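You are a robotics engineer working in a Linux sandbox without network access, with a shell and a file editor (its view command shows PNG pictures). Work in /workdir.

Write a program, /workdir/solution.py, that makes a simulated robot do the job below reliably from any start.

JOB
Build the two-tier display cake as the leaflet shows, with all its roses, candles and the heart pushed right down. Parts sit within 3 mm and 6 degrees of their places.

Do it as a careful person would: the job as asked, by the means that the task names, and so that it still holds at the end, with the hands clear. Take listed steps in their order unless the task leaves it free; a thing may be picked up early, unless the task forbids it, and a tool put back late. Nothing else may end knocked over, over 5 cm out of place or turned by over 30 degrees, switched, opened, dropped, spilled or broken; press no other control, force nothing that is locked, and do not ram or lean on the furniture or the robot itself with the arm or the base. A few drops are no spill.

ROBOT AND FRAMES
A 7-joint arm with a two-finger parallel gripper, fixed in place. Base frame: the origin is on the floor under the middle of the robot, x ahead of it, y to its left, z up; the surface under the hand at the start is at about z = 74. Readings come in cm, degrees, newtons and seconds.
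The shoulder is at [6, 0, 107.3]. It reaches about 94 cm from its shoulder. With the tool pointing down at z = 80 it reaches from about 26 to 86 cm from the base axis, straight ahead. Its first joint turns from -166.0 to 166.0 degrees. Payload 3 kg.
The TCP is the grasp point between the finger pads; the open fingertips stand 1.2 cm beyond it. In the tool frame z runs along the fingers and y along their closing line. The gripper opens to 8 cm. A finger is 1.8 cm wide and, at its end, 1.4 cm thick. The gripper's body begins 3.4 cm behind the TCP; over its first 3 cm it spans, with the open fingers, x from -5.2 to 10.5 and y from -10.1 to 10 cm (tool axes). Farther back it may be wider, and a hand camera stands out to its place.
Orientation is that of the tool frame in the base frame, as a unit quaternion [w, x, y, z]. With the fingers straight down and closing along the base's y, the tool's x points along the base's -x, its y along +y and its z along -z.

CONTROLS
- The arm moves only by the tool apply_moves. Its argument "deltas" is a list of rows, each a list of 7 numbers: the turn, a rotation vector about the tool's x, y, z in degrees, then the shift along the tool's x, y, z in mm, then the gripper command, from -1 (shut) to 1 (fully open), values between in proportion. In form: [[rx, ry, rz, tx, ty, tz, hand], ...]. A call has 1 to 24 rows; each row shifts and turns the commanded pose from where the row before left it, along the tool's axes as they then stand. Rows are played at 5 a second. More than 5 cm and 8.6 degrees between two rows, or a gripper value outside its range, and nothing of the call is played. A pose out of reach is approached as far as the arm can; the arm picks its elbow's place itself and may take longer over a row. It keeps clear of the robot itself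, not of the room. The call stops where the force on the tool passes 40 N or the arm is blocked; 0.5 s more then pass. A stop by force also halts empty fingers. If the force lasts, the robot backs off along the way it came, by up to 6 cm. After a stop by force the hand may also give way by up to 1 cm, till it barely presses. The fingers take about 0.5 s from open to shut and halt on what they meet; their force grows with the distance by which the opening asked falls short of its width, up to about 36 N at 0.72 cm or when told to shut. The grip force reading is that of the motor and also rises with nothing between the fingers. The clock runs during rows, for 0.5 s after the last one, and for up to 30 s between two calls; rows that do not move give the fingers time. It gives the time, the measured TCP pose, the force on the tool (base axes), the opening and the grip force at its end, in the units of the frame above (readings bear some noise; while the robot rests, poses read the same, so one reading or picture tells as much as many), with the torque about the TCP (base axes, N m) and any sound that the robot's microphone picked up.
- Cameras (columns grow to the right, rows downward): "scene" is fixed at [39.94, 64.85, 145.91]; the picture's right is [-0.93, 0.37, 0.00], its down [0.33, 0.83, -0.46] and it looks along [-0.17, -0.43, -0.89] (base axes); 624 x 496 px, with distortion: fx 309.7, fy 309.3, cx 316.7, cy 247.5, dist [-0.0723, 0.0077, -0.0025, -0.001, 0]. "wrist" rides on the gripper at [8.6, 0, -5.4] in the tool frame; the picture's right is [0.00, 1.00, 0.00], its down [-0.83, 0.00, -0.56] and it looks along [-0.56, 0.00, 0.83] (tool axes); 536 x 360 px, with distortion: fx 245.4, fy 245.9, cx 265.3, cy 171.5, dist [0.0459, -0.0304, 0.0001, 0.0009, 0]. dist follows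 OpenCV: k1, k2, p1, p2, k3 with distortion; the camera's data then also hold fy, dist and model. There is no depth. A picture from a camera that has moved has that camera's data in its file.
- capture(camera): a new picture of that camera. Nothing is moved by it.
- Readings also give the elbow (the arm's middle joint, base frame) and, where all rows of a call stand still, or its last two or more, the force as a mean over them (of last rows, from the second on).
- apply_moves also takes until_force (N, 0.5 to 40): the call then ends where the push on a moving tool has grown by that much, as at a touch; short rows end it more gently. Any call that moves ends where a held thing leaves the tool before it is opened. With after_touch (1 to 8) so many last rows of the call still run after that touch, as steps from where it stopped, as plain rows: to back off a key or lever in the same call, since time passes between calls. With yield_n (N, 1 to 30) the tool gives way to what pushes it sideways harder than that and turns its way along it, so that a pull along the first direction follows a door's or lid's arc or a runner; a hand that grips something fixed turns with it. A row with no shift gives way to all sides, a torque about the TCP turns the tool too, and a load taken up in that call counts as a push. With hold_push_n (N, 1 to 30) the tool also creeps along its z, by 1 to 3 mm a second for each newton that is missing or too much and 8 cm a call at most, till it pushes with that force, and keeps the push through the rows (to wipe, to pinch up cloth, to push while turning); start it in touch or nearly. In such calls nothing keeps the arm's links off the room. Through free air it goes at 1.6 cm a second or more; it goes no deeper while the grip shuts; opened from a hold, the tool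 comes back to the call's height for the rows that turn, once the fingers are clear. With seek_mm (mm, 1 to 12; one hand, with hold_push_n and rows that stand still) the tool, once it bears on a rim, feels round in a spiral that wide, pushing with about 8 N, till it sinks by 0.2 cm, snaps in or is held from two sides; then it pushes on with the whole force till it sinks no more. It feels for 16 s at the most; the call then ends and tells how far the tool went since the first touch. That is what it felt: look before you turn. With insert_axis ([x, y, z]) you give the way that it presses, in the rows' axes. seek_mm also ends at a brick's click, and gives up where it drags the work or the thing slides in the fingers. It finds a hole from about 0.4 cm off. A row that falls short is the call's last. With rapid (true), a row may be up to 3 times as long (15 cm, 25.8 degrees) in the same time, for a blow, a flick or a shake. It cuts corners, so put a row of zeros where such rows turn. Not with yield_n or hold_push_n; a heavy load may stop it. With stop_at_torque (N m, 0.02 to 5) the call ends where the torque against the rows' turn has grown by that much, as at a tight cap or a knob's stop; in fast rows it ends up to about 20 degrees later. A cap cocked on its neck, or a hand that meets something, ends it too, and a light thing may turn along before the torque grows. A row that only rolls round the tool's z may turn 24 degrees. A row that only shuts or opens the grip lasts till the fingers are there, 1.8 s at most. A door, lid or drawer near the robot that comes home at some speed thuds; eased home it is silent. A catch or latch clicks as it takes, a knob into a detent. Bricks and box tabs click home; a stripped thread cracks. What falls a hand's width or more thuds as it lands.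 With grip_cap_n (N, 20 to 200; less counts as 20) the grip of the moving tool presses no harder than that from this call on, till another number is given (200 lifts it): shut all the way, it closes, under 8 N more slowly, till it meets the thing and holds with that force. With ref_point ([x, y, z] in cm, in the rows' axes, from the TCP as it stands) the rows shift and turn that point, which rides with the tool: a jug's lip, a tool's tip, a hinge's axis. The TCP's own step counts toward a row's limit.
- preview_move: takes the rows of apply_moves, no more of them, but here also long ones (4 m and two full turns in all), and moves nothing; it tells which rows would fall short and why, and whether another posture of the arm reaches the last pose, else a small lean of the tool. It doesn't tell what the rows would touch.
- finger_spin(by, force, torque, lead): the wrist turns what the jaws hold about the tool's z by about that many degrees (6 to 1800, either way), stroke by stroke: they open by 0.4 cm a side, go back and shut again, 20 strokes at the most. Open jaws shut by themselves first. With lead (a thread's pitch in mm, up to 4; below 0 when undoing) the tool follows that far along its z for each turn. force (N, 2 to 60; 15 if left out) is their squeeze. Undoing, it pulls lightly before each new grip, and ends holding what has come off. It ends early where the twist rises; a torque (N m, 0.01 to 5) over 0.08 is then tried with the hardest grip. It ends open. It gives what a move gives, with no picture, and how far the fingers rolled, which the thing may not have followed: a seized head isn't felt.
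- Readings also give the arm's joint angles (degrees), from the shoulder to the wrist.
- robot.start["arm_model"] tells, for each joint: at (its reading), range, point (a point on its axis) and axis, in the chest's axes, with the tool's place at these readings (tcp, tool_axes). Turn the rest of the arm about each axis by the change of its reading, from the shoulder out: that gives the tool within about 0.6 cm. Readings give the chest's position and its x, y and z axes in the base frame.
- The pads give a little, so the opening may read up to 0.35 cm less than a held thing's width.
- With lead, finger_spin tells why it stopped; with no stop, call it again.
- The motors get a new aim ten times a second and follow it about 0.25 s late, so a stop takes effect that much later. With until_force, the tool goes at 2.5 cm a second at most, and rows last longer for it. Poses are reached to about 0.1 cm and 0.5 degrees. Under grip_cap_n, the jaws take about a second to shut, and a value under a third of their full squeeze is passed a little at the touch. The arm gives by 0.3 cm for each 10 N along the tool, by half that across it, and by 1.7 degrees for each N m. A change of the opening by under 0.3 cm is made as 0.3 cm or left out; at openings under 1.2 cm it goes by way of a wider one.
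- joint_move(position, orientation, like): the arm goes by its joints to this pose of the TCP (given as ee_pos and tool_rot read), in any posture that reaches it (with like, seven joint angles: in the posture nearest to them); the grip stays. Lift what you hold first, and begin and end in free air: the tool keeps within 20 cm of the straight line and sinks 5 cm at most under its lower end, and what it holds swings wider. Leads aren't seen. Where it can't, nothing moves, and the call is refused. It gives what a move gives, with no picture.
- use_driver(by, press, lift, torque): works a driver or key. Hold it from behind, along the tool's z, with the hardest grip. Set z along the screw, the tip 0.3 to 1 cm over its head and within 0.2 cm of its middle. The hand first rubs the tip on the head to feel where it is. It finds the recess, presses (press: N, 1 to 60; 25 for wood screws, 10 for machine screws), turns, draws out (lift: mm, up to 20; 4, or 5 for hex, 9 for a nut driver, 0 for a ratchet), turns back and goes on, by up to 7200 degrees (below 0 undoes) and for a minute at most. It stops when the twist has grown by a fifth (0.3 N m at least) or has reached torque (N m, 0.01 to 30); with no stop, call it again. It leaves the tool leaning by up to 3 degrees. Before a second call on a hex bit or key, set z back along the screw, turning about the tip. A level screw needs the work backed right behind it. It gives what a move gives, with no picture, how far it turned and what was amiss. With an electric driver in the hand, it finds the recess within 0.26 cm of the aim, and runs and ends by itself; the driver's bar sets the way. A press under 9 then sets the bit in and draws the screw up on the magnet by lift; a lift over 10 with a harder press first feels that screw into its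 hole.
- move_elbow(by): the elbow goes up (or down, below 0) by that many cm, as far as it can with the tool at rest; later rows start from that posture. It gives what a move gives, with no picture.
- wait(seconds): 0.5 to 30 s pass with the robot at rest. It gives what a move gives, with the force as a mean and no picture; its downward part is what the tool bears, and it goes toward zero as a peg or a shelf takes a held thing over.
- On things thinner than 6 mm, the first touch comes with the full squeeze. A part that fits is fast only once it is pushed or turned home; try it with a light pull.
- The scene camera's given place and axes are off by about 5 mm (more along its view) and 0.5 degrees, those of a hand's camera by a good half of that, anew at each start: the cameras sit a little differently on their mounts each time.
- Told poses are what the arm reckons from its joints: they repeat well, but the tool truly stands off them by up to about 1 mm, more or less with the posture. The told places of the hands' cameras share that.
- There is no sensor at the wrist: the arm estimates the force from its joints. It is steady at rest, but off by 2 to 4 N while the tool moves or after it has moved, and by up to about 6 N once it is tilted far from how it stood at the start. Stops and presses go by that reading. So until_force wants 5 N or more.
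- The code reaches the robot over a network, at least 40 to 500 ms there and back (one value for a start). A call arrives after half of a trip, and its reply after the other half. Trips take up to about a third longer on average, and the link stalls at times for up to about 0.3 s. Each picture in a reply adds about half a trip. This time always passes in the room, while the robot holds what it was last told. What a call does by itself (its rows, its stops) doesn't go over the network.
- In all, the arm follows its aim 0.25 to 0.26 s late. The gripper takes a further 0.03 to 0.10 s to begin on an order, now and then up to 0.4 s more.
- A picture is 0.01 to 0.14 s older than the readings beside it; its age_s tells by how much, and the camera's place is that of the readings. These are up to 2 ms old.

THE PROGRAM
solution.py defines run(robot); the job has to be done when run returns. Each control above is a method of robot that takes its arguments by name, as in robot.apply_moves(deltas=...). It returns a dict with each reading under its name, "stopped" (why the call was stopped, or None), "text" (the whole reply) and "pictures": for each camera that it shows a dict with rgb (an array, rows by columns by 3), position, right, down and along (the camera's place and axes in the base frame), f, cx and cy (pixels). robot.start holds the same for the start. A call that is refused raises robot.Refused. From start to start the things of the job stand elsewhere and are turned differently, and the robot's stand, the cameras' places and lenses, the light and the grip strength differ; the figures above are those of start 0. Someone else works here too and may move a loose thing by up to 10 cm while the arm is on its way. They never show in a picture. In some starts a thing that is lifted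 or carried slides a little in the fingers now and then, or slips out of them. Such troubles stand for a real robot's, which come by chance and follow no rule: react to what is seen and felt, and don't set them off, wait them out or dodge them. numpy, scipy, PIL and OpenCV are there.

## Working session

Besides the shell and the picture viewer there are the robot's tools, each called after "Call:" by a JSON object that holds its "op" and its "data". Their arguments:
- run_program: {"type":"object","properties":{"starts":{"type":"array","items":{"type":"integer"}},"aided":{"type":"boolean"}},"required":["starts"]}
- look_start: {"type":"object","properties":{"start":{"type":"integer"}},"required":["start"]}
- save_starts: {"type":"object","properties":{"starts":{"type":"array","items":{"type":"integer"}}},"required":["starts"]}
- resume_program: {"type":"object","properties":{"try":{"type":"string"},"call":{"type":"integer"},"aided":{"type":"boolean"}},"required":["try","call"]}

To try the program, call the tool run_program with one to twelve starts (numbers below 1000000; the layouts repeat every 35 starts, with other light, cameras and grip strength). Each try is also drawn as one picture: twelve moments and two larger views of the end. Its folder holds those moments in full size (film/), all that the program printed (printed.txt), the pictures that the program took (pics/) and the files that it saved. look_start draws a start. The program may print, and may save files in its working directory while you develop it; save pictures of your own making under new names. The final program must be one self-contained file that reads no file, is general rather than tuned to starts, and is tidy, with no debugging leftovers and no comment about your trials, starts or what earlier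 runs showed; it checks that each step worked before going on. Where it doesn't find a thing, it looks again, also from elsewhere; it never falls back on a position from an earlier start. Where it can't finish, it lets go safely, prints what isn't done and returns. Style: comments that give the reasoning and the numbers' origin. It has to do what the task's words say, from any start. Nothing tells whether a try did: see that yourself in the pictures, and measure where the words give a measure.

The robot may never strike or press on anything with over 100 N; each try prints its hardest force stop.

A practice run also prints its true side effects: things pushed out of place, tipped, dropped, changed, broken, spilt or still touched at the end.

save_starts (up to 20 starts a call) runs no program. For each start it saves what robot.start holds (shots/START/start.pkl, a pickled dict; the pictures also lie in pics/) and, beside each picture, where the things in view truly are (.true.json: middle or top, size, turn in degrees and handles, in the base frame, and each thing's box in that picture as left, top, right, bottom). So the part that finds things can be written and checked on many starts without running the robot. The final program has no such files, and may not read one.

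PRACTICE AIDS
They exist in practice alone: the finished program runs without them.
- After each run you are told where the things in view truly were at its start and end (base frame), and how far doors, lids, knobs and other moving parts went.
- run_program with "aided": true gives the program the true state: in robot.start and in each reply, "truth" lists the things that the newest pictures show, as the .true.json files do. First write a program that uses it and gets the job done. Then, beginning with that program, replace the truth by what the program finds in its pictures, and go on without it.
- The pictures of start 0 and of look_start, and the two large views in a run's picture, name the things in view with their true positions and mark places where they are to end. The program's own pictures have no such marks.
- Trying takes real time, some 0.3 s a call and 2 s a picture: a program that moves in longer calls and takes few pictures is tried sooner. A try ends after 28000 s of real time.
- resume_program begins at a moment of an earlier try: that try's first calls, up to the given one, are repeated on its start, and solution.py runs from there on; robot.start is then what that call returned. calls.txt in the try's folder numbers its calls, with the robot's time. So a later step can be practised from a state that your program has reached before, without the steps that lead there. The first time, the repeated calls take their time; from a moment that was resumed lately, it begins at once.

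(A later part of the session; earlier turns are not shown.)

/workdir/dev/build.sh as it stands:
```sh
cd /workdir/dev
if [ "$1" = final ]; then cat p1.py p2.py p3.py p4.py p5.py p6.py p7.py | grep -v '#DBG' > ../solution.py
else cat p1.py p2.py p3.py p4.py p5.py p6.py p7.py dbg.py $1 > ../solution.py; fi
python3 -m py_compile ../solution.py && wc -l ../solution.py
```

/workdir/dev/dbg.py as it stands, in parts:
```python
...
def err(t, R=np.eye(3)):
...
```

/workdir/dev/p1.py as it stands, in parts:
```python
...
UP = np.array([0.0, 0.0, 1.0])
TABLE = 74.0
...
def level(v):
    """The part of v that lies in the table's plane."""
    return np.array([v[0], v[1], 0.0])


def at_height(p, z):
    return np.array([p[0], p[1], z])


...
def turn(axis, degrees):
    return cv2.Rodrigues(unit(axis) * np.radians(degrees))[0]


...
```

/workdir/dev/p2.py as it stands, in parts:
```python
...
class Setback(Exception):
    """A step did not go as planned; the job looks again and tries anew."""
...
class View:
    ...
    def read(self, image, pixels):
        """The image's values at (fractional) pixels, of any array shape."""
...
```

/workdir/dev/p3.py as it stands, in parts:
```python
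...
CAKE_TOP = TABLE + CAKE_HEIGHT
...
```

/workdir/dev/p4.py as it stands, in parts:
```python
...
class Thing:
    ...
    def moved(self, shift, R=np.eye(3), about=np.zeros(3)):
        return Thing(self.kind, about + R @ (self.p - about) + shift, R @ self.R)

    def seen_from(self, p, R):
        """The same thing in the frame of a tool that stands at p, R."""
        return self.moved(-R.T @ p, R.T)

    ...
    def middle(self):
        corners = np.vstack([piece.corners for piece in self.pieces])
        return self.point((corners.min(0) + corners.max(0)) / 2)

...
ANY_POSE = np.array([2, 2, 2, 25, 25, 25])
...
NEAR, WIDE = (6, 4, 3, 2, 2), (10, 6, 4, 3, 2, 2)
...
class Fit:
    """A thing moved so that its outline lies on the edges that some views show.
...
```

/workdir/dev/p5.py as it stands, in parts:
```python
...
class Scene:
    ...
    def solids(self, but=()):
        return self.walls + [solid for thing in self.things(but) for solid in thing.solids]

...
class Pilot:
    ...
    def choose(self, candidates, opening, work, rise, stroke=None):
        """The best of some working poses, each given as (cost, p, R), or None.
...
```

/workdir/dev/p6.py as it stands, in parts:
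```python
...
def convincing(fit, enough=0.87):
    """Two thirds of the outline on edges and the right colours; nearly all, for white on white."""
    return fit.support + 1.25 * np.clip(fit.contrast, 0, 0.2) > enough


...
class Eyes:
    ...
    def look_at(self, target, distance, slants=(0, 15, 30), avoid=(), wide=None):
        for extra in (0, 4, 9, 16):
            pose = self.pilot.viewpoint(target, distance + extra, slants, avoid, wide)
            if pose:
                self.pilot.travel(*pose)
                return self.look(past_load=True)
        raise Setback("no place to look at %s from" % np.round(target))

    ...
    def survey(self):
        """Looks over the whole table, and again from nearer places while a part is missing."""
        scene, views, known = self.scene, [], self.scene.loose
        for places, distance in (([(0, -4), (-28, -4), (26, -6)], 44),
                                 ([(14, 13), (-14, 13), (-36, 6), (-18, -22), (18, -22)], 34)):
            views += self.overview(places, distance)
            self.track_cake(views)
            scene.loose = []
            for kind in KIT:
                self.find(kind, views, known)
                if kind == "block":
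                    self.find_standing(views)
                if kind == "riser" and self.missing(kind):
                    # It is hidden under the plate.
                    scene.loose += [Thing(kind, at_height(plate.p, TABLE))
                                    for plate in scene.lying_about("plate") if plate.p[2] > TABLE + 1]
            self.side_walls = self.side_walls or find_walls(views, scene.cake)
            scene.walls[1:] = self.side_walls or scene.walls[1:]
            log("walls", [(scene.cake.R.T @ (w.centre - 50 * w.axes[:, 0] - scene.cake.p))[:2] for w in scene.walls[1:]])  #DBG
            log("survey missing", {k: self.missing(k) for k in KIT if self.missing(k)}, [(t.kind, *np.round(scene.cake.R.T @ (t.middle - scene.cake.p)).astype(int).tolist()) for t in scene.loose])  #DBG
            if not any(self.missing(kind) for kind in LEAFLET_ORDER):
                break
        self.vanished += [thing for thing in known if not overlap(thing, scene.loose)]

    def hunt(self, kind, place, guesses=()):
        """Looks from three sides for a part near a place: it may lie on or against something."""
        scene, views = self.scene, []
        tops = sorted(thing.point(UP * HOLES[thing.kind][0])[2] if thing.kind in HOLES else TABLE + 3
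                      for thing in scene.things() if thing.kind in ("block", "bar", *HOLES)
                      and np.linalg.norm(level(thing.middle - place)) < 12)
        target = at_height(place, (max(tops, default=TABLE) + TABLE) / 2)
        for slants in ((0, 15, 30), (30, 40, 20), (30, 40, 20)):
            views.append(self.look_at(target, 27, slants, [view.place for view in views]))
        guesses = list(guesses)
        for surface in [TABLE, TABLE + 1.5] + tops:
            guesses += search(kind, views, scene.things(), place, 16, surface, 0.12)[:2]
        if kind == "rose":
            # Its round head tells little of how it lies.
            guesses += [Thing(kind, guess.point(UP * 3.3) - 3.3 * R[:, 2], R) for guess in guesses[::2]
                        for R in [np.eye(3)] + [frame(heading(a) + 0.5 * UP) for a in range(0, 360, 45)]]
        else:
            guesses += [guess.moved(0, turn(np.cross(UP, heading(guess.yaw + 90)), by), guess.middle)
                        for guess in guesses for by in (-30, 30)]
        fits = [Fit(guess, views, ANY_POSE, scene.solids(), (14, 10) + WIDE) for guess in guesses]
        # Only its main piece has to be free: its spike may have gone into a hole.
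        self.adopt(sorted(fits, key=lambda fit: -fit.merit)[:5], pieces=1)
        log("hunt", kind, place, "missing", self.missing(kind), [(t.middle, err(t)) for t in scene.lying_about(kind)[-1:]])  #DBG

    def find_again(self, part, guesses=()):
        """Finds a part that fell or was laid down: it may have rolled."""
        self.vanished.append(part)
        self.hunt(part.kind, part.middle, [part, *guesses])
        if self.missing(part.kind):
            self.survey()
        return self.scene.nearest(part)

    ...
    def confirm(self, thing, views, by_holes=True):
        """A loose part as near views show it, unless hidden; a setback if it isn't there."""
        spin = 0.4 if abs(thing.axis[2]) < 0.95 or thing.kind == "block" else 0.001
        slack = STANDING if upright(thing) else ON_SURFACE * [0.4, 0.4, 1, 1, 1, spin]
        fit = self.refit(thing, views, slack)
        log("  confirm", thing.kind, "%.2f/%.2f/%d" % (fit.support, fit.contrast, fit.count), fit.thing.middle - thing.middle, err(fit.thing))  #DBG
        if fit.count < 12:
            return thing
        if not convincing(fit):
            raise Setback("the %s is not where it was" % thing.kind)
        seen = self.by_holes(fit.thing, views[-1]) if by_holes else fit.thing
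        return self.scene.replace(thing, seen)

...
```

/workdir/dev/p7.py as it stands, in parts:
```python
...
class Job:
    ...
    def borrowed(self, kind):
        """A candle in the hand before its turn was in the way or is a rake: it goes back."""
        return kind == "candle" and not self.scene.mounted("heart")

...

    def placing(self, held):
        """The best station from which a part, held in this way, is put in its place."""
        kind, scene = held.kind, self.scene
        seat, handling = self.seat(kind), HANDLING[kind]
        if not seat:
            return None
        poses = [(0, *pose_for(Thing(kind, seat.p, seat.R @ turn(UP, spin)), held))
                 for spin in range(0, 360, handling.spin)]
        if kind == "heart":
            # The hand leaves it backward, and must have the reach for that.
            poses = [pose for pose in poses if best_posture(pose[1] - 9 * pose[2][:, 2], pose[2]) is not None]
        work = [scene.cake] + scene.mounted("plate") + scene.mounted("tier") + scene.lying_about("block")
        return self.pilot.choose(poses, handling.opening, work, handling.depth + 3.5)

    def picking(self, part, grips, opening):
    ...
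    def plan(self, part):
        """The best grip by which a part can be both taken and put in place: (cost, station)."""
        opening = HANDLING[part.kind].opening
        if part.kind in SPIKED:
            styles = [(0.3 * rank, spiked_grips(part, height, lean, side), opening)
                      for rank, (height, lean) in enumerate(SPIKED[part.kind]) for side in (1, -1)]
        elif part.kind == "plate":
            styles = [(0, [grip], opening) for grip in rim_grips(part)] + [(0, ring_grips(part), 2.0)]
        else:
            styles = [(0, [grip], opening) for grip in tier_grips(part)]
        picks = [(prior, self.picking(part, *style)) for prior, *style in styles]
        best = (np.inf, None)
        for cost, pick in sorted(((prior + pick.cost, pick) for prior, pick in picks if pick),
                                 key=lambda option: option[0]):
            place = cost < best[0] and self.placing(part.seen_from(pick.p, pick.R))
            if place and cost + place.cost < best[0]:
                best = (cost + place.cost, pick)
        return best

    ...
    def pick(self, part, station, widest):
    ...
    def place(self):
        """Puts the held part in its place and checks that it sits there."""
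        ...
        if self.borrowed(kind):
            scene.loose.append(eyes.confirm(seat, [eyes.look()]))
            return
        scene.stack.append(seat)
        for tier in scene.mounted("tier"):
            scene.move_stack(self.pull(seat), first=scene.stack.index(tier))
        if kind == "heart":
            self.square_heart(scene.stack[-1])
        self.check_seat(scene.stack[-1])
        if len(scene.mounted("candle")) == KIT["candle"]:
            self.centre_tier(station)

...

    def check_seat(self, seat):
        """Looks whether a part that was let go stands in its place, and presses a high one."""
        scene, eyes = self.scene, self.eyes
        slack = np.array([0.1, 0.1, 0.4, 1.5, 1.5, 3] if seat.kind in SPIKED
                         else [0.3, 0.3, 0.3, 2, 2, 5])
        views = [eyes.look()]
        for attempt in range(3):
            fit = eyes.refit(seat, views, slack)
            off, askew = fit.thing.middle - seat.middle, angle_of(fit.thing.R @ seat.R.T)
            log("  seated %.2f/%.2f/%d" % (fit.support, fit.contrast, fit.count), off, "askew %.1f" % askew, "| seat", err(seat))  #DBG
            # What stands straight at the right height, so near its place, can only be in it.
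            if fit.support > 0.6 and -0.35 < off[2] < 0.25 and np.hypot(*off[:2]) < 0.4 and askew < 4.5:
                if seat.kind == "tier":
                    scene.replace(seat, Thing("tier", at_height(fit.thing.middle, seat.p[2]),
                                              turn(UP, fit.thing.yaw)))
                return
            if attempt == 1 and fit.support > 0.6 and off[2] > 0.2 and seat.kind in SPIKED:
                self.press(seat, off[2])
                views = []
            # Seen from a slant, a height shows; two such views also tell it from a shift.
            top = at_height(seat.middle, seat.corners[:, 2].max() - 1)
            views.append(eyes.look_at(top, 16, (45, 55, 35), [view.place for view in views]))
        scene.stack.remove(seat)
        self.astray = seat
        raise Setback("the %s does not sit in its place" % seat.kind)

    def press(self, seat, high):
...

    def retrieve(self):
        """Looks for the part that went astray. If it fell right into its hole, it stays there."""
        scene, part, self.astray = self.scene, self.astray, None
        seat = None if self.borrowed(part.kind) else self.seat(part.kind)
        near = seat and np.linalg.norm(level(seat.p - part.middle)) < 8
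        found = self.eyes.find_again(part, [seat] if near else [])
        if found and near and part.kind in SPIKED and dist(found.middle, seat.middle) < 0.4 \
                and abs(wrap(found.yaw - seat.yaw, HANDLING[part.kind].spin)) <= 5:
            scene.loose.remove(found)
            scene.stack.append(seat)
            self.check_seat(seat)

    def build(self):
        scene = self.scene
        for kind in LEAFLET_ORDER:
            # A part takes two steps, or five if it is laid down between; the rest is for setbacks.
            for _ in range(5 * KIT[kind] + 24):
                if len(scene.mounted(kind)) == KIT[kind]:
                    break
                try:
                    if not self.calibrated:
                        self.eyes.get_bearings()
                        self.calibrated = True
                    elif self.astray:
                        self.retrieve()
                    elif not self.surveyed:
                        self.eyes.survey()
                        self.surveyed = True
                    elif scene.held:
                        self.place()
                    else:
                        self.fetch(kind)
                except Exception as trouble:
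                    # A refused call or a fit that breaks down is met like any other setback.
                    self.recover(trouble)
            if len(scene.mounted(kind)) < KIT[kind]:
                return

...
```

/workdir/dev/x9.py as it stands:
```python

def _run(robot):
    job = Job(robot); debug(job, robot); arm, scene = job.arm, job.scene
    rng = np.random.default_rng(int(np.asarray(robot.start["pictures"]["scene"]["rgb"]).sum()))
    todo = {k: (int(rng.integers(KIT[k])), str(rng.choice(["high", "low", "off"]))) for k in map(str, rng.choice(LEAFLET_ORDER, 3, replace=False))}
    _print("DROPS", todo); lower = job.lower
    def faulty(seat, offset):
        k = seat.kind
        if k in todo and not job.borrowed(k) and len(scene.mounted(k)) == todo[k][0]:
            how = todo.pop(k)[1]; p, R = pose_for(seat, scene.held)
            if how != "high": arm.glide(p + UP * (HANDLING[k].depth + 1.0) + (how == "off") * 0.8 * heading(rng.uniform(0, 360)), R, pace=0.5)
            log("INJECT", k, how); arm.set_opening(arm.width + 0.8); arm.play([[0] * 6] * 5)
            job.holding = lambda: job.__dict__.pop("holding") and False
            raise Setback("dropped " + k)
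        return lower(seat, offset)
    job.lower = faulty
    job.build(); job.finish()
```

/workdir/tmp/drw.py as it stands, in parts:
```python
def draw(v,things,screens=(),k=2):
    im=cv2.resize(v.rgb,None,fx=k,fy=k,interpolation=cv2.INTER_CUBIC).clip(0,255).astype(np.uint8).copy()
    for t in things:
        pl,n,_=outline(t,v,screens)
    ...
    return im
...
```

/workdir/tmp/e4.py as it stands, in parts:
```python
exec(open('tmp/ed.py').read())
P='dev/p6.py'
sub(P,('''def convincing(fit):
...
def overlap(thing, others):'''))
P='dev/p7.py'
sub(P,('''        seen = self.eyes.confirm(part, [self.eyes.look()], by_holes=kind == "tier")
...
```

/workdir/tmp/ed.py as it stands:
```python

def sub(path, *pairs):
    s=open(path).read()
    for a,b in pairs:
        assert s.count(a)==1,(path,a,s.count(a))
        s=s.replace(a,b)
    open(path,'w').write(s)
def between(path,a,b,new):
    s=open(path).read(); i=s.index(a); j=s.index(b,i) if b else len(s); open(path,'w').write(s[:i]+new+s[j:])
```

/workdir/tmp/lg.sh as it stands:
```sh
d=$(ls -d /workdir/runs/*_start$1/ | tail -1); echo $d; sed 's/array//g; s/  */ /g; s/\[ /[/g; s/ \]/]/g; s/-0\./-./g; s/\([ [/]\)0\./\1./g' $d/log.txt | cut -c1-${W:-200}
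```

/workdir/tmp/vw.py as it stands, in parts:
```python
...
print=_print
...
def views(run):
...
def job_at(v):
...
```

Call:
{"op": "run_program", "data": {"starts": [2,8,0,3], "aided": true}}

```text
start 2: the program ran to its end; ended at 1017 s after 558 calls; force stops 0; side effects: none; picture: runs/047_start2/film.png
truly, at the start (base frame, cm): cake pillar middle [53.3, 34.3, 75.1], turned -118.0 degrees; sugar rose middle [65.3, -25.7, 76.7], turned -101.0 degrees; cake pillar middle [35.3, 21.2, 75.1], turned -86.0 degrees; sugar rose middle [64.3, -30.8, 76.7], turned -101.0 degrees; cake pillar middle [35.2, 0.6, 75.1], turned -142.0 degrees; sugar rose middle [63.2, -35.9, 76.7], turned -101.0 degrees; cake pillar middle [44.7, 24.7, 75.1], turned -41.0 degrees; sugar rose middle [70.4, -26.8, 76.7], turned -101.0 degrees; separator plate middle [70.0, 25.0, 77.6], turned -46.0 degrees; top tier middle [75.3, 8.8, 76.7], turned -90.0 degrees; heart topper middle [46.5, -22.2, 74.6], turned -106.0 degrees; cake candle middle [69.4, -31.9, 78.9], turned -101.0 degrees; cake candle middle [68.3, -36.9, 78.9], turned -101.0 degrees; cake candle middle [75.5, -27.8, 78.9], turned -101.0 degrees; cake candle middle [74.5, -32.9, 78.9], turned -101.0 degrees; display cake middle [63.6, -8.0, 78.1], turned -90.0 degrees
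truly, at the end (base frame, cm): cake pillar middle [68.1, -12.3, 83.9], turned -138.0 degrees; sugar rose middle [63.7, -15.7, 81.9], turned -62.0 degrees; cake pillar middle [59.3, -12.4, 83.9], turned -178.0 degrees; sugar rose middle [55.8, -8.0, 81.9], turned 29.0 degrees; cake pillar middle [59.1, -3.6, 83.9], turned 52.0 degrees; sugar rose middle [63.5, -0.1, 81.9], turned 30.0 degrees; separator plate middle [63.6, -8.0, 87.8], turned -179.0 degrees; top tier middle [63.6, -8.0, 90.3], turned -180.0 degrees; heart topper middle [63.6, -8.0, 95.5], turned -90.0 degrees; cake candle middle [61.2, -10.4, 95.0], turned 169.0 degrees; cake candle middle [66.0, -5.6, 95.0], turned -110.0 degrees; cake candle middle [65.9, -10.4, 95.0], turned 20.0 degrees; cake candle middle [61.2, -5.6, 95.0], turned 119.0 degrees; display cake middle [63.6, -7.9, 78.1], turned -90.0 degrees; pillar block middle [54.6, 16.5, 75.5], turned -90.0 degrees; decoration block middle [69.3, -31.9, 75.5], turned -101.0 degrees
DROPS {'heart': (0, 'off'), 'candle': (1, 'high'), 'rose': (1, 'low')}
The cake is built. | 1x dropped rose. | 1x dropped heart. | 1x the heart is not where it was. | 1x dropped candle.
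VERDICT ro3 0.03 t0 | pi3 0.07 t0 | pl1 0.08 t0 y0 | ti1 0.10 t0 y-1 | he1 0.08 t0 y-1 | ca4 0.18 t0

start 8: the program ran to its end; ended at 1061 s after 529 calls; force stops 0; side effects: none; picture: runs/047_start8/film.png
truly, at the start (base frame, cm): cake pillar middle [37.3, 57.9, 75.1], turned 44.0 degrees; sugar rose middle [68.1, 33.7, 76.7], turned -52.0 degrees; cake pillar middle [37.8, 32.8, 75.1], turned -16.0 degrees; sugar rose middle [71.2, 29.6, 76.7], turned -52.0 degrees; cake pillar middle [12.2, 61.0, 75.1], turned 163.0 degrees; sugar rose middle [74.4, 25.4, 76.7], turned -52.0 degrees; cake pillar middle [19.2, 53.6, 75.1], turned 12.0 degrees; sugar rose middle [72.2, 36.9, 76.7], turned -52.0 degrees; separator plate middle [31.4, 75.4, 77.6], turned -33.0 degrees; top tier middle [47.0, 66.5, 76.7], turned -45.0 degrees; heart topper middle [49.6, 23.2, 74.6], turned -100.0 degrees; cake candle middle [75.4, 32.7, 78.9], turned -52.0 degrees; cake candle middle [78.5, 28.6, 78.9], turned -52.0 degrees; cake candle middle [76.3, 40.0, 78.9], turned -52.0 degrees; cake candle middle [79.5, 35.9, 78.9], turned -52.0 degrees; pillar block middle [26.9, 57.3, 75.5], turned -45.0 degrees
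truly, at the end (base frame, cm): cake pillar middle [44.5, 46.4, 83.9], turned 58.0 degrees; sugar rose middle [56.2, 51.9, 81.9], turned 51.0 degrees; cake pillar middle [56.9, 46.3, 83.9], turned -7.0 degrees; sugar rose middle [45.2, 51.9, 81.9], turned -168.0 degrees; cake pillar middle [50.7, 40.2, 83.9], turned -163.0 degrees; sugar rose middle [45.2, 40.9, 81.9], turned 113.0 degrees; cake pillar middle [50.6, 52.6, 83.9], turned 36.0 degrees; sugar rose middle [56.2, 40.9, 81.9], turned 173.0 degrees; separator plate middle [49.8, 46.6, 88.7], turned 135.0 degrees; top tier middle [47.0, 66.5, 76.7], turned -45.0 degrees; heart topper middle [49.6, 23.2, 74.6], turned -100.0 degrees; cake candle middle [75.4, 32.7, 78.9], turned -52.0 degrees; cake candle middle [78.5, 28.6, 78.9], turned -52.0 degrees; cake candle middle [76.3, 40.0, 78.9], turned -52.0 degrees; cake candle middle [79.5, 35.9, 78.9], turned -52.0 degrees; display cake middle [50.6, 46.4, 78.1], turned -45.0 degrees
DROPS {'candle': (1, 'low'), 'plate': (0, 'off'), 'pillar': (1, 'low')}
Not in place: 1 of 1 plate, 1 of 1 tier, 1 of 1 heart, 4 of 4 candle. | 1x the pillar is not where it was. | 1x dropped pillar. | 1x dropped plate. | 13x the hand can't get at the plate.
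VERDICT ro4 0.06 t0 | pi4 0.09 t0 | pl1 1.27 t0 y0 | ti1 24.58 t0 y0 | he1 31.24 t93 y-55 | ca4 34.24 t0

start 0: the program ran to its end; ended at 1703 s after 988 calls; force stops 0; side effects: none; picture: runs/047_start0/film.png
truly, at the start (base frame, cm): cake pillar middle [29.9, 43.0, 75.1], turned -109.0 degrees; sugar rose middle [63.3, 28.5, 76.7], turned -18.0 degrees; cake pillar middle [41.7, 62.4, 75.1], turned -12.0 degrees; sugar rose middle [68.3, 26.9, 76.7], turned -18.0 degrees; cake pillar middle [45.7, 36.6, 75.1], turned -140.0 degrees; sugar rose middle [73.2, 25.3, 76.7], turned -18.0 degrees; cake pillar middle [12.4, 67.3, 75.1], turned 110.0 degrees; sugar rose middle [64.9, 33.5, 76.7], turned -18.0 degrees; separator plate middle [36.0, 75.8, 77.6], turned -31.0 degrees; top tier middle [50.6, 70.1, 76.7], turned -45.0 degrees; heart topper middle [56.2, 17.3, 74.6], turned -114.0 degrees; cake candle middle [69.9, 31.9, 78.9], turned -18.0 degrees; cake candle middle [74.8, 30.3, 78.9], turned -18.0 degrees; cake candle middle [66.5, 38.4, 78.9], turned -18.0 degrees; cake candle middle [71.5, 36.8, 78.9], turned -18.0 degrees; display cake middle [54.2, 49.9, 78.1], turned -45.0 degrees
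truly, at the end (base frame, cm): cake pillar middle [54.1, 56.1, 83.9], turned 88.0 degrees; sugar rose middle [59.7, 55.5, 81.9], turned 88.0 degrees; cake pillar middle [47.9, 49.9, 83.9], turned -146.0 degrees; sugar rose middle [59.7, 44.4, 81.9], turned -93.0 degrees; cake pillar middle [54.2, 43.7, 83.9], turned -107.0 degrees; sugar rose middle [48.6, 55.4, 81.9], turned 118.0 degrees; cake pillar middle [60.3, 50.0, 83.9], turned -136.0 degrees; sugar rose middle [48.7, 44.4, 81.9], turned 156.0 degrees; separator plate middle [54.2, 49.9, 87.8], turned -45.0 degrees; top tier middle [50.6, 70.1, 76.7], turned -45.0 degrees; heart topper middle [56.2, 17.3, 74.6], turned -114.0 degrees; cake candle middle [69.9, 31.9, 78.9], turned -18.0 degrees; cake candle middle [74.8, 30.3, 78.9], turned -18.0 degrees; cake candle middle [66.5, 38.4, 78.9], turned -18.0 degrees; cake candle middle [71.5, 36.8, 78.9], turned -18.0 degrees; display cake middle [54.2, 49.9, 78.1], turned -45.0 degrees
DROPS {'plate': (0, 'high'), 'heart': (0, 'low'), 'candle': (3, 'low')}
Not in place: 1 of 1 plate, 1 of 1 tier, 1 of 1 heart, 4 of 4 candle. | 1x dropped plate. | 7x the plate is not where it was. | 6x no plate is to be seen.
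VERDICT ro4 0.06 t0 | pi4 0.08 t0 | pl1 0.05 t0 y-0 | ti1 24.62 t0 y-0 | he1 38.80 t93 y-69 | ca4 30.70 t0

start 3: the program ran to its end; ended at 1470 s after 786 calls; force stops 0; side effects: none; picture: runs/047_start3/film.png
truly, at the start (base frame, cm): cake pillar middle [44.5, 54.1, 75.1], turned -12.0 degrees; sugar rose middle [67.0, 23.8, 76.7], turned -17.0 degrees; cake pillar middle [23.6, 33.1, 75.1], turned -72.0 degrees; sugar rose middle [72.0, 22.3, 76.7], turned -17.0 degrees; cake pillar middle [39.3, 56.4, 75.1], turned -45.0 degrees; sugar rose middle [88.4, 21.9, 74.9], turned 163.0 degrees; cake pillar middle [18.5, 53.5, 75.1], turned -98.0 degrees; sugar rose middle [68.5, 28.8, 76.7], turned -17.0 degrees; separator plate middle [34.8, 69.1, 77.6], turned -57.0 degrees; top tier middle [50.6, 63.0, 76.7], turned -45.0 degrees; heart topper middle [50.2, 14.4, 74.6], turned 116.0 degrees; cake candle middle [73.5, 27.2, 78.9], turned -17.0 degrees; cake candle middle [78.5, 25.7, 78.9], turned -17.0 degrees; cake candle middle [70.1, 33.7, 78.9], turned -17.0 degrees; cake candle middle [75.1, 32.2, 78.9], turned -17.0 degrees
truly, at the end (base frame, cm): cake pillar middle [45.1, 45.5, 84.0], turned 98.0 degrees; sugar rose middle [56.6, 51.5, 81.9], turned 51.0 degrees; cake pillar middle [51.0, 52.1, 84.0], turned 82.0 degrees; sugar rose middle [57.2, 40.6, 81.9], turned 150.0 degrees; cake pillar middle [51.8, 39.5, 84.0], turned -143.0 degrees; sugar rose middle [46.2, 39.9, 81.9], turned 134.0 degrees; sugar rose middle [45.6, 50.9, 81.9], turned -24.0 degrees; separator plate middle [51.1, 46.1, 88.3], turned -132.0 degrees; top tier middle [50.9, 46.4, 90.8], turned 140.0 degrees; heart topper middle [50.2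, 14.4, 74.6], turned 116.0 degrees; cake candle middle [73.5, 27.2, 78.9], turned -17.0 degrees; cake candle middle [78.5, 25.7, 78.9], turned -17.0 degrees; cake candle middle [70.1, 33.7, 78.9], turned -17.0 degrees; cake candle middle [75.1, 32.2, 78.9], turned -17.0 degrees; display cake middle [51.4, 45.7, 78.1], turned -42.0 degrees; pillar block middle [30.5, 53.8, 75.5], turned -45.0 degrees
DROPS {'tier': (0, 'off'), 'heart': (0, 'high'), 'candle': (2, 'high')}
Not in place: 1 of 1 tier, 1 of 1 heart, 4 of 4 candle. | 1x dropped tier. | 2x no tier is to be seen. | 9x the tier is not where it was. | 2x the cake's holes are not found.
VERDICT ro4 0.08 t0 | pi3 0.18 t4 | pl1 0.67 t4 y-0 | ti1 0.92 t4 y2 | he1 37.70 t93 y-22 | ca4 35.10 t0
```

```bash
cd /workdir && for s in 8 0 3; do echo "== $s"; bash tmp/lg.sh $s | grep -A14 -E "INJECT (plate|tier)" | cut -c1-200; done; bash tmp/lg.sh 3 | grep -E "^ *[0-9/ ]+ cake " | awk '{print}' | cut -c1-70 | sed -n '8,30p'
```

```text
== 8
 67/325 INJECT plate off
 67/327 SETBACK dropped plate
 70/334 plate .90/.60 .38/.26 .37/.27 .36/.27 .35/.28
 70/334 hunt plate [49.88 46.42 89.74] missing 0 [(([49.69, 46.63, 88.75]), 'e[-.11 .03 .05] t1/0 y-1.9')]
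 70/334 fetch plate [50]
 71/336 confirm plate .98/.49/160 [-.01 -.01 .] e[-.12 .02 .05] t1/0 y-1.9
 71/336 holes 2 [-. . 2.34] rms .84
 72/338 cake .56/.31/156 [-.02 -.04 -.]
 73/340 cake .97/.73/177 [-.06 -.14 .]
 74/342 cake .86/.67/108 [.04 -.06 -.]
 74/342 stack 3 [-.01 -.09] turn .50 res .14
 74/342 make room []
 74/342 SETBACK the hand can't get at the plate
 75/346 swing ends off by 6
 77/349 cake .69/.60/373 [. -.01 .01]
== 0
 65/342 INJECT plate high
 65/344 SETBACK dropped plate
 68/351 plate .95/.51 .37/.11 .39/.06 .30/.11 .36/.06
 68/351 hunt plate [54.23 49.86 92.14] missing 0 [(([54.23, 49.83, 87.87]), 'e[.03 -.07 .07] t1/0 y0.7')]
 68/351 fetch plate [50]
 69/353 confirm plate .53/.32/160 [.11 .04 .] e[.14 -.03 .07] t1/0 y0.7
 69/353 SETBACK the plate is not where it was
 71/359 swing ends off by 10
 72/360 cake .78/.52/463 [-.05 . .]
 72/360 tier .89/.69
 72/360 plate .68/.33
 72/360 block .94/.73
 72/360 sites r0.44/.00 c0.38/.00 c0.38/.01 c0.85/.51 c0.90/.51 r0.39/.00 r0.31/.00 c0.88/.52 c0.89/.50
 72/360 bar .93/.64
 72/360 riser .19/.13
== 3
 65/342 INJECT tier off
 65/344 SETBACK dropped tier
 68/351 tier .53/.29 .51/.21 .51/.19 .50/.21 .47/.21
 68/351 hunt tier [54.95 42.63 92.46] missing 1 []
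 71/357 cake .80/.54/398 [-.08 -.13 .]
 71/357 []
 71/357 []
 71/357 []
 71/357 block .94/.75
 71/357 sites c0.45/-.00 c0.41/.00 c0.34/.01 c0.81/.54 c0.88/.56 c0.15/.00 r0.28/.00 c1.00/.48 c0.92/.50
 71/357 bar .97/.66
 71/357 riser .11/.03
 71/357 riser .11/.03 .11/.03 .11/.03 .11/.03 .11/.03 .10/.03
 71/357 []
 71/357 heart .91/.46
 42/214 cake .99/.65/134 [-.06 -.01 -.]
 52/271 cake 1.00/.64/134 [-.05 -.04 -.]
 56/290 cake 1.00/.62/147 [.06 .05 -.]
 71/357 cake .80/.54/398 [-.08 -.13 .]
 76/367 cake .73/.46/954 [-.06 -.07 .]
112/441 cake .82/.58/399 [-.05 -.11 .01]
117/451 cake .79/.48/979 [-.05 -.07 .]
153/527 cake .82/.54/402 [-.04 -.1 .01]
158/537 cake .79/.47/978 [-.05 -.07 .]
171/565 cake .82/.57/406 [-.05 -.08 .01]
176/575 cake .78/.47/979 [-.07 -.05 .]
186/597 cake .79/.51/431 [-.05 .04 .01]
191/607 cake .77/.45/1003 [-.06 .02 .01]
204/635 cake .79/.49/429 [-.05 .03 .01]
209/645 cake .75/.44/1005 [-.07 .01 .01]
228/685 cake .25/.04/344 [-.31 .88 -.]
231/691 cake .99/.70/178 [-.01 -.07 .]
233/695 cake .99/.71/179 [-.07 -.05 .]
235/699 cake 1.00/.70/177 [-.16 -.09 .]
237/703 cake .98/.70/180 [-.07 -.08 .]
240/709 cake .82/.56/430 [-.04 -.04 .01]
244/718 cake .81/.56/409 [.05 -.06 .01]
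248/727 cake .80/.55/408 [.04 -.01 .]
```

```bash
cd /workdir && rm -f tmp/a.png && python3 tmp/vw.py 047_start3 "[66,67,68]" 0.8 3 && bash tmp/lg.sh 3 | grep -E "^ *(2[12][0-9])/" | grep -v "\[\]" | cut -c1-150 | head -20
```

```text
212/651 tier .65/.21 .62/.20 .59/.15 .50/.22 .47/.19
215/657 tier .59/.18 .52/.21 .49/.22 .51/.11 .39/.21
218/663 tier .60/.20 .57/.19 .60/.14 .51/.21 .53/.19
221/669 tier .29/-.02 .14/.00 .12/-.01
224/675 tier .68/.29 .59/.28 .46/.15 .36/.22 .40/.13
224/675 hunt tier [54.23 42.96 74.] missing 0 [(([50.87, 46.59, 91.03]), 'e[-.01 .17 .03] t7/4 y-44.4')]
224/675 fetch tier [50]
225/677 confirm tier .53/.04/231 [.03 .43 -.] e[.02 .6 .03] t7/4 y-44.4
225/677 SETBACK the tier is not where it was
226/681 swing ends off by 6
228/685 cake .25/.04/344 [-.31 .88 -.]
228/685 tier .88/.34
228/685 block .89/.70
228/685 sites c0.47/-.00 c0.45/.00 r0.33/.00 c0.92/.50 c0.88/.48 r0.37/.00 r0.44/.00 c0.91/.56 c0.85/.45
228/685 bar .94/.59
228/685 riser .33/.12 .36/.12 .35/.12 .36/.12 .31/.12 .35/.12
228/685 heart .87/.52
228/685 walls [([-57.02, .04])]
228/685 survey missing {'riser': 1} [('tier', -1, 0, 17), ('block', 29, 3, 1), ('candle', 26, 7, 5), ('candle', 33, 5, 5), ('candle', 29, 3, 5), ('can
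228/685 fetch tier [50]
```

View /workdir/tmp/a.png

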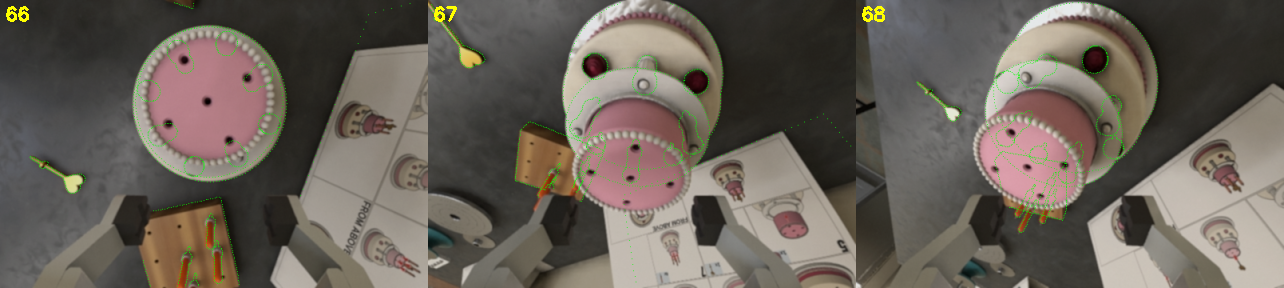

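```bash
cd /workdir && cat > tmp/e1.py <<'EOF'
exec(open('tmp/ed.py').read())
sub('dev/p6.py',
('''        target = at_height(place, (max(tops, default=TABLE) + TABLE) / 2)
''', '''        middle = (max(tops, default=TABLE) - TABLE) / 2
'''),
('''            views.append(self.look_at(target, 27, slants, [view.place for view in views]))
''', '''            views.append(self.look_at(at_height(place, TABLE + middle), 27 + middle, slants,
                                      [view.place for view in views]))
'''))
between('dev/p7.py', '    def retrieve(self):', '    def build(self):', '''    def retrieve(self):
        """Looks for the part that went astray. If it fell right into its place, it stays there."""
        part, self.astray = self.astray, None
        seat = None if self.borrowed(part.kind) else self.seat(part.kind)
        if not seat or np.linalg.norm(level(seat.p - part.middle)) > 6:
            self.eyes.find_again(part)
            return
        self.scene.stack.append(seat)
        if not self.sits(seat):
            self.eyes.find_again(part, [seat])

''')
sub('dev/p7.py',
('''        self.check_seat(scene.stack[-1])
''', '''        if not self.sits(scene.stack[-1]):
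            self.astray = seat
            raise Setback("the %s does not sit in its place" % kind)
'''),
('''    def check_seat(self, seat):
        """Looks whether a part that was let go stands in its place, and presses a high one."""
''', '''    def sits(self, seat):
        """Whether the stack's newest part stands in its place; else it is struck off again.

        One that stands high is pressed down.
        """
'''),
('''                                              turn(UP, fit.thing.yaw)))
                return
''', '''                                              turn(UP, fit.thing.yaw)))
                return True
'''),
('''        scene.stack.remove(seat)
        self.astray = seat
        raise Setback("the %s does not sit in its place" % seat.kind)
''', '''        scene.stack.remove(seat)
        return False
'''),
('''    def placing(self, held):
        """The best station from which a part, held in this way, is put in its place."""
''', '''    def placing(self, held, but=None):
        """The best station from which a part, held in this way, is put in its place.

        `but` is the part itself, where it still lies.
        """
'''),
('''        return self.pilot.choose(poses, handling.opening, work, handling.depth + 3.5)
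''', '''        return self.pilot.choose(poses, handling.opening, work + [but] * bool(but), handling.depth + 3.5)
'''),
('''self.placing(part.seen_from(pick.p, pick.R))''', '''self.placing(part.seen_from(pick.p, pick.R), part)'''))
EOF
python3 tmp/e1.py && cat > tmp/c2.py <<'EOF'
exec(open('/workdir/tmp/vw.py').read().split("if __name__")[0])
V=views('047_start3'); vs=V[66:69]; j=job_at(vs[-1]); sc=j.scene
seat=j.seat('tier')
for g in (seat, seat.moved(0.8*UP), seat.moved(2*UP)):
    for scr in (sc.solids(), ()):
        f=Fit(g,vs,ANY_POSE,scr,(14,10)+WIDE); print("%.2f %.2f"%(f.support,f.contrast), err(f.thing))
EOF
bash dev/build.sh x9.py; OMP_NUM_THREADS=1 python3 tmp/c2.py
```

```text
2688 ../solution.py
0.50 0.21 e[-0.22  0.29  0.06] t7/0 y-6.8
0.50 0.16 e[-0.21  0.23  0.15] t7/0 y-0.2
0.55 0.19 e[-0.23  0.11  0.42] t4/0 y2.0
0.55 0.19 e[-0.23  0.11  0.42] t4/0 y2.7
0.35 0.12 e[0.09 0.   1.27] t5/0 y2.6
0.35 0.12 e[0.09 0.   1.27] t5/0 y2.6
```

Call:
{"op": "run_program", "data": {"starts": [8,0,3], "aided": true}}

```text
start 8: the program ran to its end; ended at 1152 s after 579 calls; force stops 0; side effects: none; picture: runs/048_start8/film.png
truly, at the start (base frame, cm): cake pillar middle [37.3, 57.9, 75.1], turned 44.0 degrees; sugar rose middle [68.1, 33.7, 76.7], turned -52.0 degrees; cake pillar middle [37.8, 32.8, 75.1], turned -16.0 degrees; sugar rose middle [71.2, 29.6, 76.7], turned -52.0 degrees; cake pillar middle [12.2, 61.0, 75.1], turned 163.0 degrees; sugar rose middle [74.4, 25.4, 76.7], turned -52.0 degrees; cake pillar middle [19.2, 53.6, 75.1], turned 12.0 degrees; sugar rose middle [72.2, 36.9, 76.7], turned -52.0 degrees; separator plate middle [31.4, 75.4, 77.6], turned -33.0 degrees; top tier middle [47.0, 66.5,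 76.7], turned -45.0 degrees; heart topper middle [49.6, 23.2, 74.6], turned -100.0 degrees; cake candle middle [75.4, 32.7, 78.9], turned -52.0 degrees; cake candle middle [78.5, 28.6, 78.9], turned -52.0 degrees; cake candle middle [76.3, 40.0, 78.9], turned -52.0 degrees; cake candle middle [79.5, 35.9, 78.9], turned -52.0 degrees; pillar block middle [26.9, 57.3, 75.5], turned -45.0 degrees
truly, at the end (base frame, cm): cake pillar middle [44.4, 46.4, 83.9], turned 52.0 degrees; sugar rose middle [56.1, 51.9, 81.9], turned 141.0 degrees; cake pillar middle [50.6, 40.2, 83.9], turned 62.0 degrees; sugar rose middle [45.2, 51.9, 81.9], turned -168.0 degrees; cake pillar middle [50.7, 52.6, 83.9], turned 34.0 degrees; sugar rose middle [45.1, 40.9, 81.9], turned -95.0 degrees; sugar rose middle [56.2, 40.9, 81.9], turned 168.0 degrees; separator plate middle [50.7, 46.4, 87.8], turned 135.0 degrees; top tier middle [50.6, 46.3, 90.3], turned 134.0 degrees; heart topper middle [50.6, 46.3, 95.5], turned 134.0 degrees; cake candle middle [50.6, 49.7, 95.0], turned -31.0 degrees; cake candle middle [54.0, 46.2, 95.0], turned 42.0 degrees; cake candle middle [47.1, 46.4, 95.0], turned -67.0 degrees; cake candle middle [50.5, 42.9, 95.0], turned -47.0 degrees; display cake middle [50.6, 46.4, 78.1], turned -45.0 degrees; pillar block middle [26.9, 57.3, 75.5], turned -45.0 degrees
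DROPS {'candle': (1, 'low'), 'plate': (0, 'off'), 'pillar': (1, 'low')}
The cake is built. | 1x the pillar is not where it was. | 1x dropped pillar. | 1x dropped plate. | 1x the arm was stopped: stopped in row 7: t | 1x dropped candle.
VERDICT ro4 0.08 t0 | pi3 0.05 t0 | pl1 0.06 t0 y0 | ti1 0.12 t0 y-1 | he1 0.11 t0 y-1 | ca4 0.19 t0

start 0: the program ran to its end; ended at 2604 s after 1583 calls; force stops 0; side effects: none; picture: runs/048_start0/film.png
truly, at the start (base frame, cm): cake pillar middle [29.9, 43.0, 75.1], turned -109.0 degrees; sugar rose middle [63.3, 28.5, 76.7], turned -18.0 degrees; cake pillar middle [41.7, 62.4, 75.1], turned -12.0 degrees; sugar rose middle [68.3, 26.9, 76.7], turned -18.0 degrees; cake pillar middle [45.7, 36.6, 75.1], turned -140.0 degrees; sugar rose middle [73.2, 25.3, 76.7], turned -18.0 degrees; cake pillar middle [12.4, 67.3, 75.1], turned 110.0 degrees; sugar rose middle [64.9, 33.5, 76.7], turned -18.0 degrees; separator plate middle [36.0, 75.8, 77.6], turned -31.0 degrees; top tier middle [50.6, 70.1, 76.7], turned -45.0 degrees; heart topper middle [56.2, 17.3, 74.6], turned -114.0 degrees; cake candle middle [69.9, 31.9, 78.9], turned -18.0 degrees; cake candle middle [74.8, 30.3, 78.9], turned -18.0 degrees; cake candle middle [66.5, 38.4, 78.9], turned -18.0 degrees; cake candle middle [71.5, 36.8, 78.9], turned -18.0 degrees; display cake middle [54.2, 49.9, 78.1], turned -45.0 degrees
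truly, at the end (base frame, cm): cake pillar middle [54.0, 56.0, 83.9], turned 85.0 degrees; sugar rose middle [59.6, 55.4, 81.9], turned -92.0 degrees; cake pillar middle [47.9, 49.8, 83.9], turned -140.0 degrees; sugar rose middle [59.7, 44.4, 81.9], turned 178.0 degrees; cake pillar middle [54.2, 43.6, 83.9], turned -57.0 degrees; sugar rose middle [48.6, 55.3, 81.9], turned 59.0 degrees; sugar rose middle [48.6, 44.2, 81.9], turned 157.0 degrees; separator plate middle [54.1, 49.8, 87.8], turned -44.0 degrees; top tier middle [55.1, 52.4, 91.1], turned -58.0 degrees; heart topper middle [55.1, 52.4, 96.3], turned 134.0 degrees; cake candle middle [69.9, 31.9, 78.9], turned -18.0 degrees; cake candle middle [74.8, 30.3, 78.9], turned -18.0 degrees; cake candle middle [66.5, 38.4, 78.9], turned -18.0 degrees; cake candle middle [71.5, 36.8, 78.9], turned -18.0 degrees; display cake middle [54.1, 49.8, 78.1], turned -44.0 degrees; pillar block middle [30.5, 60.9, 75.5], turned -45.0 degrees
DROPS {'plate': (0, 'high'), 'heart': (0, 'low'), 'candle': (3, 'low')}
Not in place: 1 of 1 heart, 4 of 4 candle. | 1x dropped plate. | 1x dropped heart. | 1x the hand can't get at the heart. | 12x no heart is to be seen.
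VERDICT ro4 0.06 t0 | pi3 0.06 t0 | pl1 0.02 t0 y0 | ti1 2.86 t0 y-14 | he1 2.88 t0 y-2 | ca4 30.67 t0

start 3: the program ran to its end; ended at 881 s after 487 calls; force stops 0; side effects: none; picture: runs/048_start3/film.png
truly, at the start (base frame, cm): cake pillar middle [44.5, 54.1, 75.1], turned -12.0 degrees; sugar rose middle [67.0, 23.8, 76.7], turned -17.0 degrees; cake pillar middle [23.6, 33.1, 75.1], turned -72.0 degrees; sugar rose middle [72.0, 22.3, 76.7], turned -17.0 degrees; cake pillar middle [39.3, 56.4, 75.1], turned -45.0 degrees; sugar rose middle [88.4, 21.9, 74.9], turned 163.0 degrees; cake pillar middle [18.5, 53.5, 75.1], turned -98.0 degrees; sugar rose middle [68.5, 28.8, 76.7], turned -17.0 degrees; separator plate middle [34.8, 69.1, 77.6], turned -57.0 degrees; top tier middle [50.6, 63.0, 76.7], turned -45.0 degrees; heart topper middle [50.2, 14.4, 74.6], turned 116.0 degrees; cake candle middle [73.5, 27.2, 78.9], turned -17.0 degrees; cake candle middle [78.5, 25.7, 78.9], turned -17.0 degrees; cake candle middle [70.1, 33.7, 78.9], turned -17.0 degrees; cake candle middle [75.1, 32.2, 78.9], turned -17.0 degrees
truly, at the end (base frame, cm): cake pillar middle [48.0, 42.9, 83.9], turned 102.0 degrees; sugar rose middle [59.7, 48.4, 81.9], turned -73.0 degrees; cake pillar middle [54.2, 49.1, 83.9], turned 74.0 degrees; sugar rose middle [59.7, 37.3, 81.9], turned -13.0 degrees; cake pillar middle [54.2, 36.7, 83.9], turned -154.0 degrees; sugar rose middle [48.7, 37.3, 81.9], turned 129.0 degrees; sugar rose middle [48.7, 48.4, 81.9], turned -23.0 degrees; separator plate middle [54.2, 42.9, 87.8], turned -135.0 degrees; top tier middle [54.4, 42.7, 90.8], turned 135.0 degrees; heart topper middle [50.2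, 14.4, 74.6], turned 116.0 degrees; cake candle middle [73.5, 27.2, 78.9], turned -17.0 degrees; cake candle middle [78.5, 25.7, 78.9], turned -17.0 degrees; cake candle middle [70.1, 33.8, 78.9], turned -17.0 degrees; cake candle middle [75.1, 32.2, 78.9], turned -17.0 degrees; display cake middle [54.2, 42.9, 78.1], turned -45.0 degrees; pillar block middle [30.5, 53.8, 75.5], turned -45.0 degrees
DROPS {'tier': (0, 'off'), 'heart': (0, 'high'), 'candle': (2, 'high')}
Not in place: 1 of 1 tier, 1 of 1 heart, 4 of 4 candle. | 1x dropped tier. | 13x the tier is not where it was.
VERDICT ro4 0.06 t0 | pi3 0.04 t0 | pl1 0.03 t0 y0 | ti1 0.52 t6 y0 | he1 35.55 t93 y-19 | ca4 31.48 t0
```

```bash
cd /workdir; for s in 0 3; do echo "== $s"; bash tmp/lg.sh $s | grep -A16 -E "INJECT (heart|tier)" | cut -c1-170; done;  bash tmp/lg.sh 3 | grep "confirm tier" | tail -3; bash tmp/lg.sh 8 | grep -B4 -A5 "held thing left" | cut -c1-150 | head -12
```

```text
== 0
 75/392 INJECT heart low
 75/394 SETBACK dropped heart
 76/396 seated .76/.61/160 [-.02 -.21 .3] askew 6.5 | seat e[-.24 -.31 -.72] t0/6 y-17.1
 77/399 seated .47/.35/278 [.01 -.15 .01] askew 2.9 | seat e[.06 -.11 -.02] t0/0 y-24.1
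 78/401 seated .57/.25/349 [.12 .01 -.15] askew 16.8 | seat e[.06 -.11 -.02] t0/0 y-24.1
 82/409 heart .90/.24 .52/.08 .44/.13 .54/.05 .40/.08
 82/409 hunt heart [54.21 49.81 98.91] missing 0 [(([54.31, 49.85, 95.36]), 'e[.11 -.05 -.16] t0/0 y0.7')]
 82/409 fetch heart [50]
 83/411 confirm heart .97/.28/61 [.01 -.01 .] e[.11 -.07 -.16] t0/0 y0.7
 83/411 make room []
 83/411 SETBACK the hand can't get at the heart
 84/415 swing ends off by 6
 85/417 swing ends off by 9
 86/418 cake .80/.53/371 [-.12 .04 .]
 86/418 []
 86/418 []
 86/418 block .95/.78
== 3
 65/348 INJECT tier off
 65/350 SETBACK dropped tier
 66/352 seated .57/.05/128 [.1 .2 .48] askew 7.4 | seat e[-.19 .21 -.42] t0/6 y-.2
 67/356 seated .90/.53/300 [.13 -.18 .48] askew 5.6 | seat e[-.19 .21 -.42] t0/6 y-.2
 68/358 seated .89/.55/479 [.13 -.2 .45] askew 5.7 | seat e[-.19 .21 -.42] t0/6 y-.2
 72/366 tier .82/.27 .80/.27 .79/.27 .73/.27 .61/.19
 72/366 hunt tier [54.91 42.65 92.44] missing 0 [(([54.29, 42.74, 91.16]), 'e[-.1 .03 .16] t4/6 y44.8')]
 72/366 fetch tier [.76]
 73/368 confirm tier .47/.03/283 [.04 .06 -.] e[-.06 .09 .16] t4/6 y44.8
 73/368 SETBACK the tier is not where it was
 73/370 swing ends off by 4
 76/375 cake .79/.52/405 [-.07 -.08 .]
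 76/375 tier .84/.23
 76/375 []
 76/375 block .94/.74
 76/375 sites c0.40/.00 c0.37/-.03 c0.32/.03 c0.76/.53 c0.82/.50 c0.11/.00 r0.33/.00 c1.00/.48 c0.90/.53
 76/375 bar .89/.64
113/458 confirm tier .62/.04/285 [-.03 .04 -.] e[-.1 .03 .16] t4/6 y35.1
117/467 confirm tier .62/.05/285 [-.04 .06 -.] e[-.1 .05 .16] t4/6 y37.7
121/476 confirm tier .57/.05/285 [.02 .05 -.] e[-.09 .04 .16] t4/6 y34.9
 81/364 pick cost .2 lean 48 tilt 47 camz .64
 82/369 confirm tier .94/.64/138 [-.01 .01 .] e[-.01 .07 .06] t1/0 y-.4
 82/369 holes 5 [-.01 -.01 .06] rms .15
 82/374 grip w 4.83 [.06 -.02 -.05] [-2.74 1.05 6.23]
 82/376 ! apply_moves stopped in row 7: the held thing left the tool; the commanded pose is now the measured one []
 82/376 SETBACK the arm was stopped: stopped in row 7: the held thing left the tool; the commanded pose is now the measured one
 85/383 tier .99/.76 .99/.76 .99/.76 .99/.76 .99/.76
 85/383 hunt tier [46.91 66.48 81.59] missing 0 [(([46.77, 65.95, 76.98]), 'e[-.03 .05 .08] t1/0 y-43.8')]
 85/383 fetch tier [.28]
 86/385 confirm tier 1.00/.83/320 [-.01 -.01 .] e[-.04 .04 .08] t1/0 y-43.8
 86/385 holes 5 [. -.04 43.14] rms .09
```

```bash
cd /workdir && cat > tmp/e1.py <<'EOF'
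exec(open('tmp/ed.py').read())
sub('dev/p6.py',
('''            scene.loose = []
''', '''            # What fell on the cake shows too little from up here: only a close look strikes it off.
            scene.loose = [thing for thing in known if thing.middle[2] > CAKE_TOP]
'''),
('''        if not convincing(fit):
            raise Setback("the %s is not where it was" % thing.kind)
''', '''        # The tier's holes are checked as well, so that half of its outline will do.
        if not (convincing(fit) or thing.kind == "tier" and by_holes and fit.support > 0.45):
            if thing.middle[2] > CAKE_TOP and thing in self.scene.loose:
                self.scene.loose.remove(thing)
                self.vanished.append(thing)
            raise Setback("the %s is not where it was" % thing.kind)
'''))
EOF
python3 tmp/e1.py && bash dev/build.sh x9.py
```

```text
2693 ../solution.py
```

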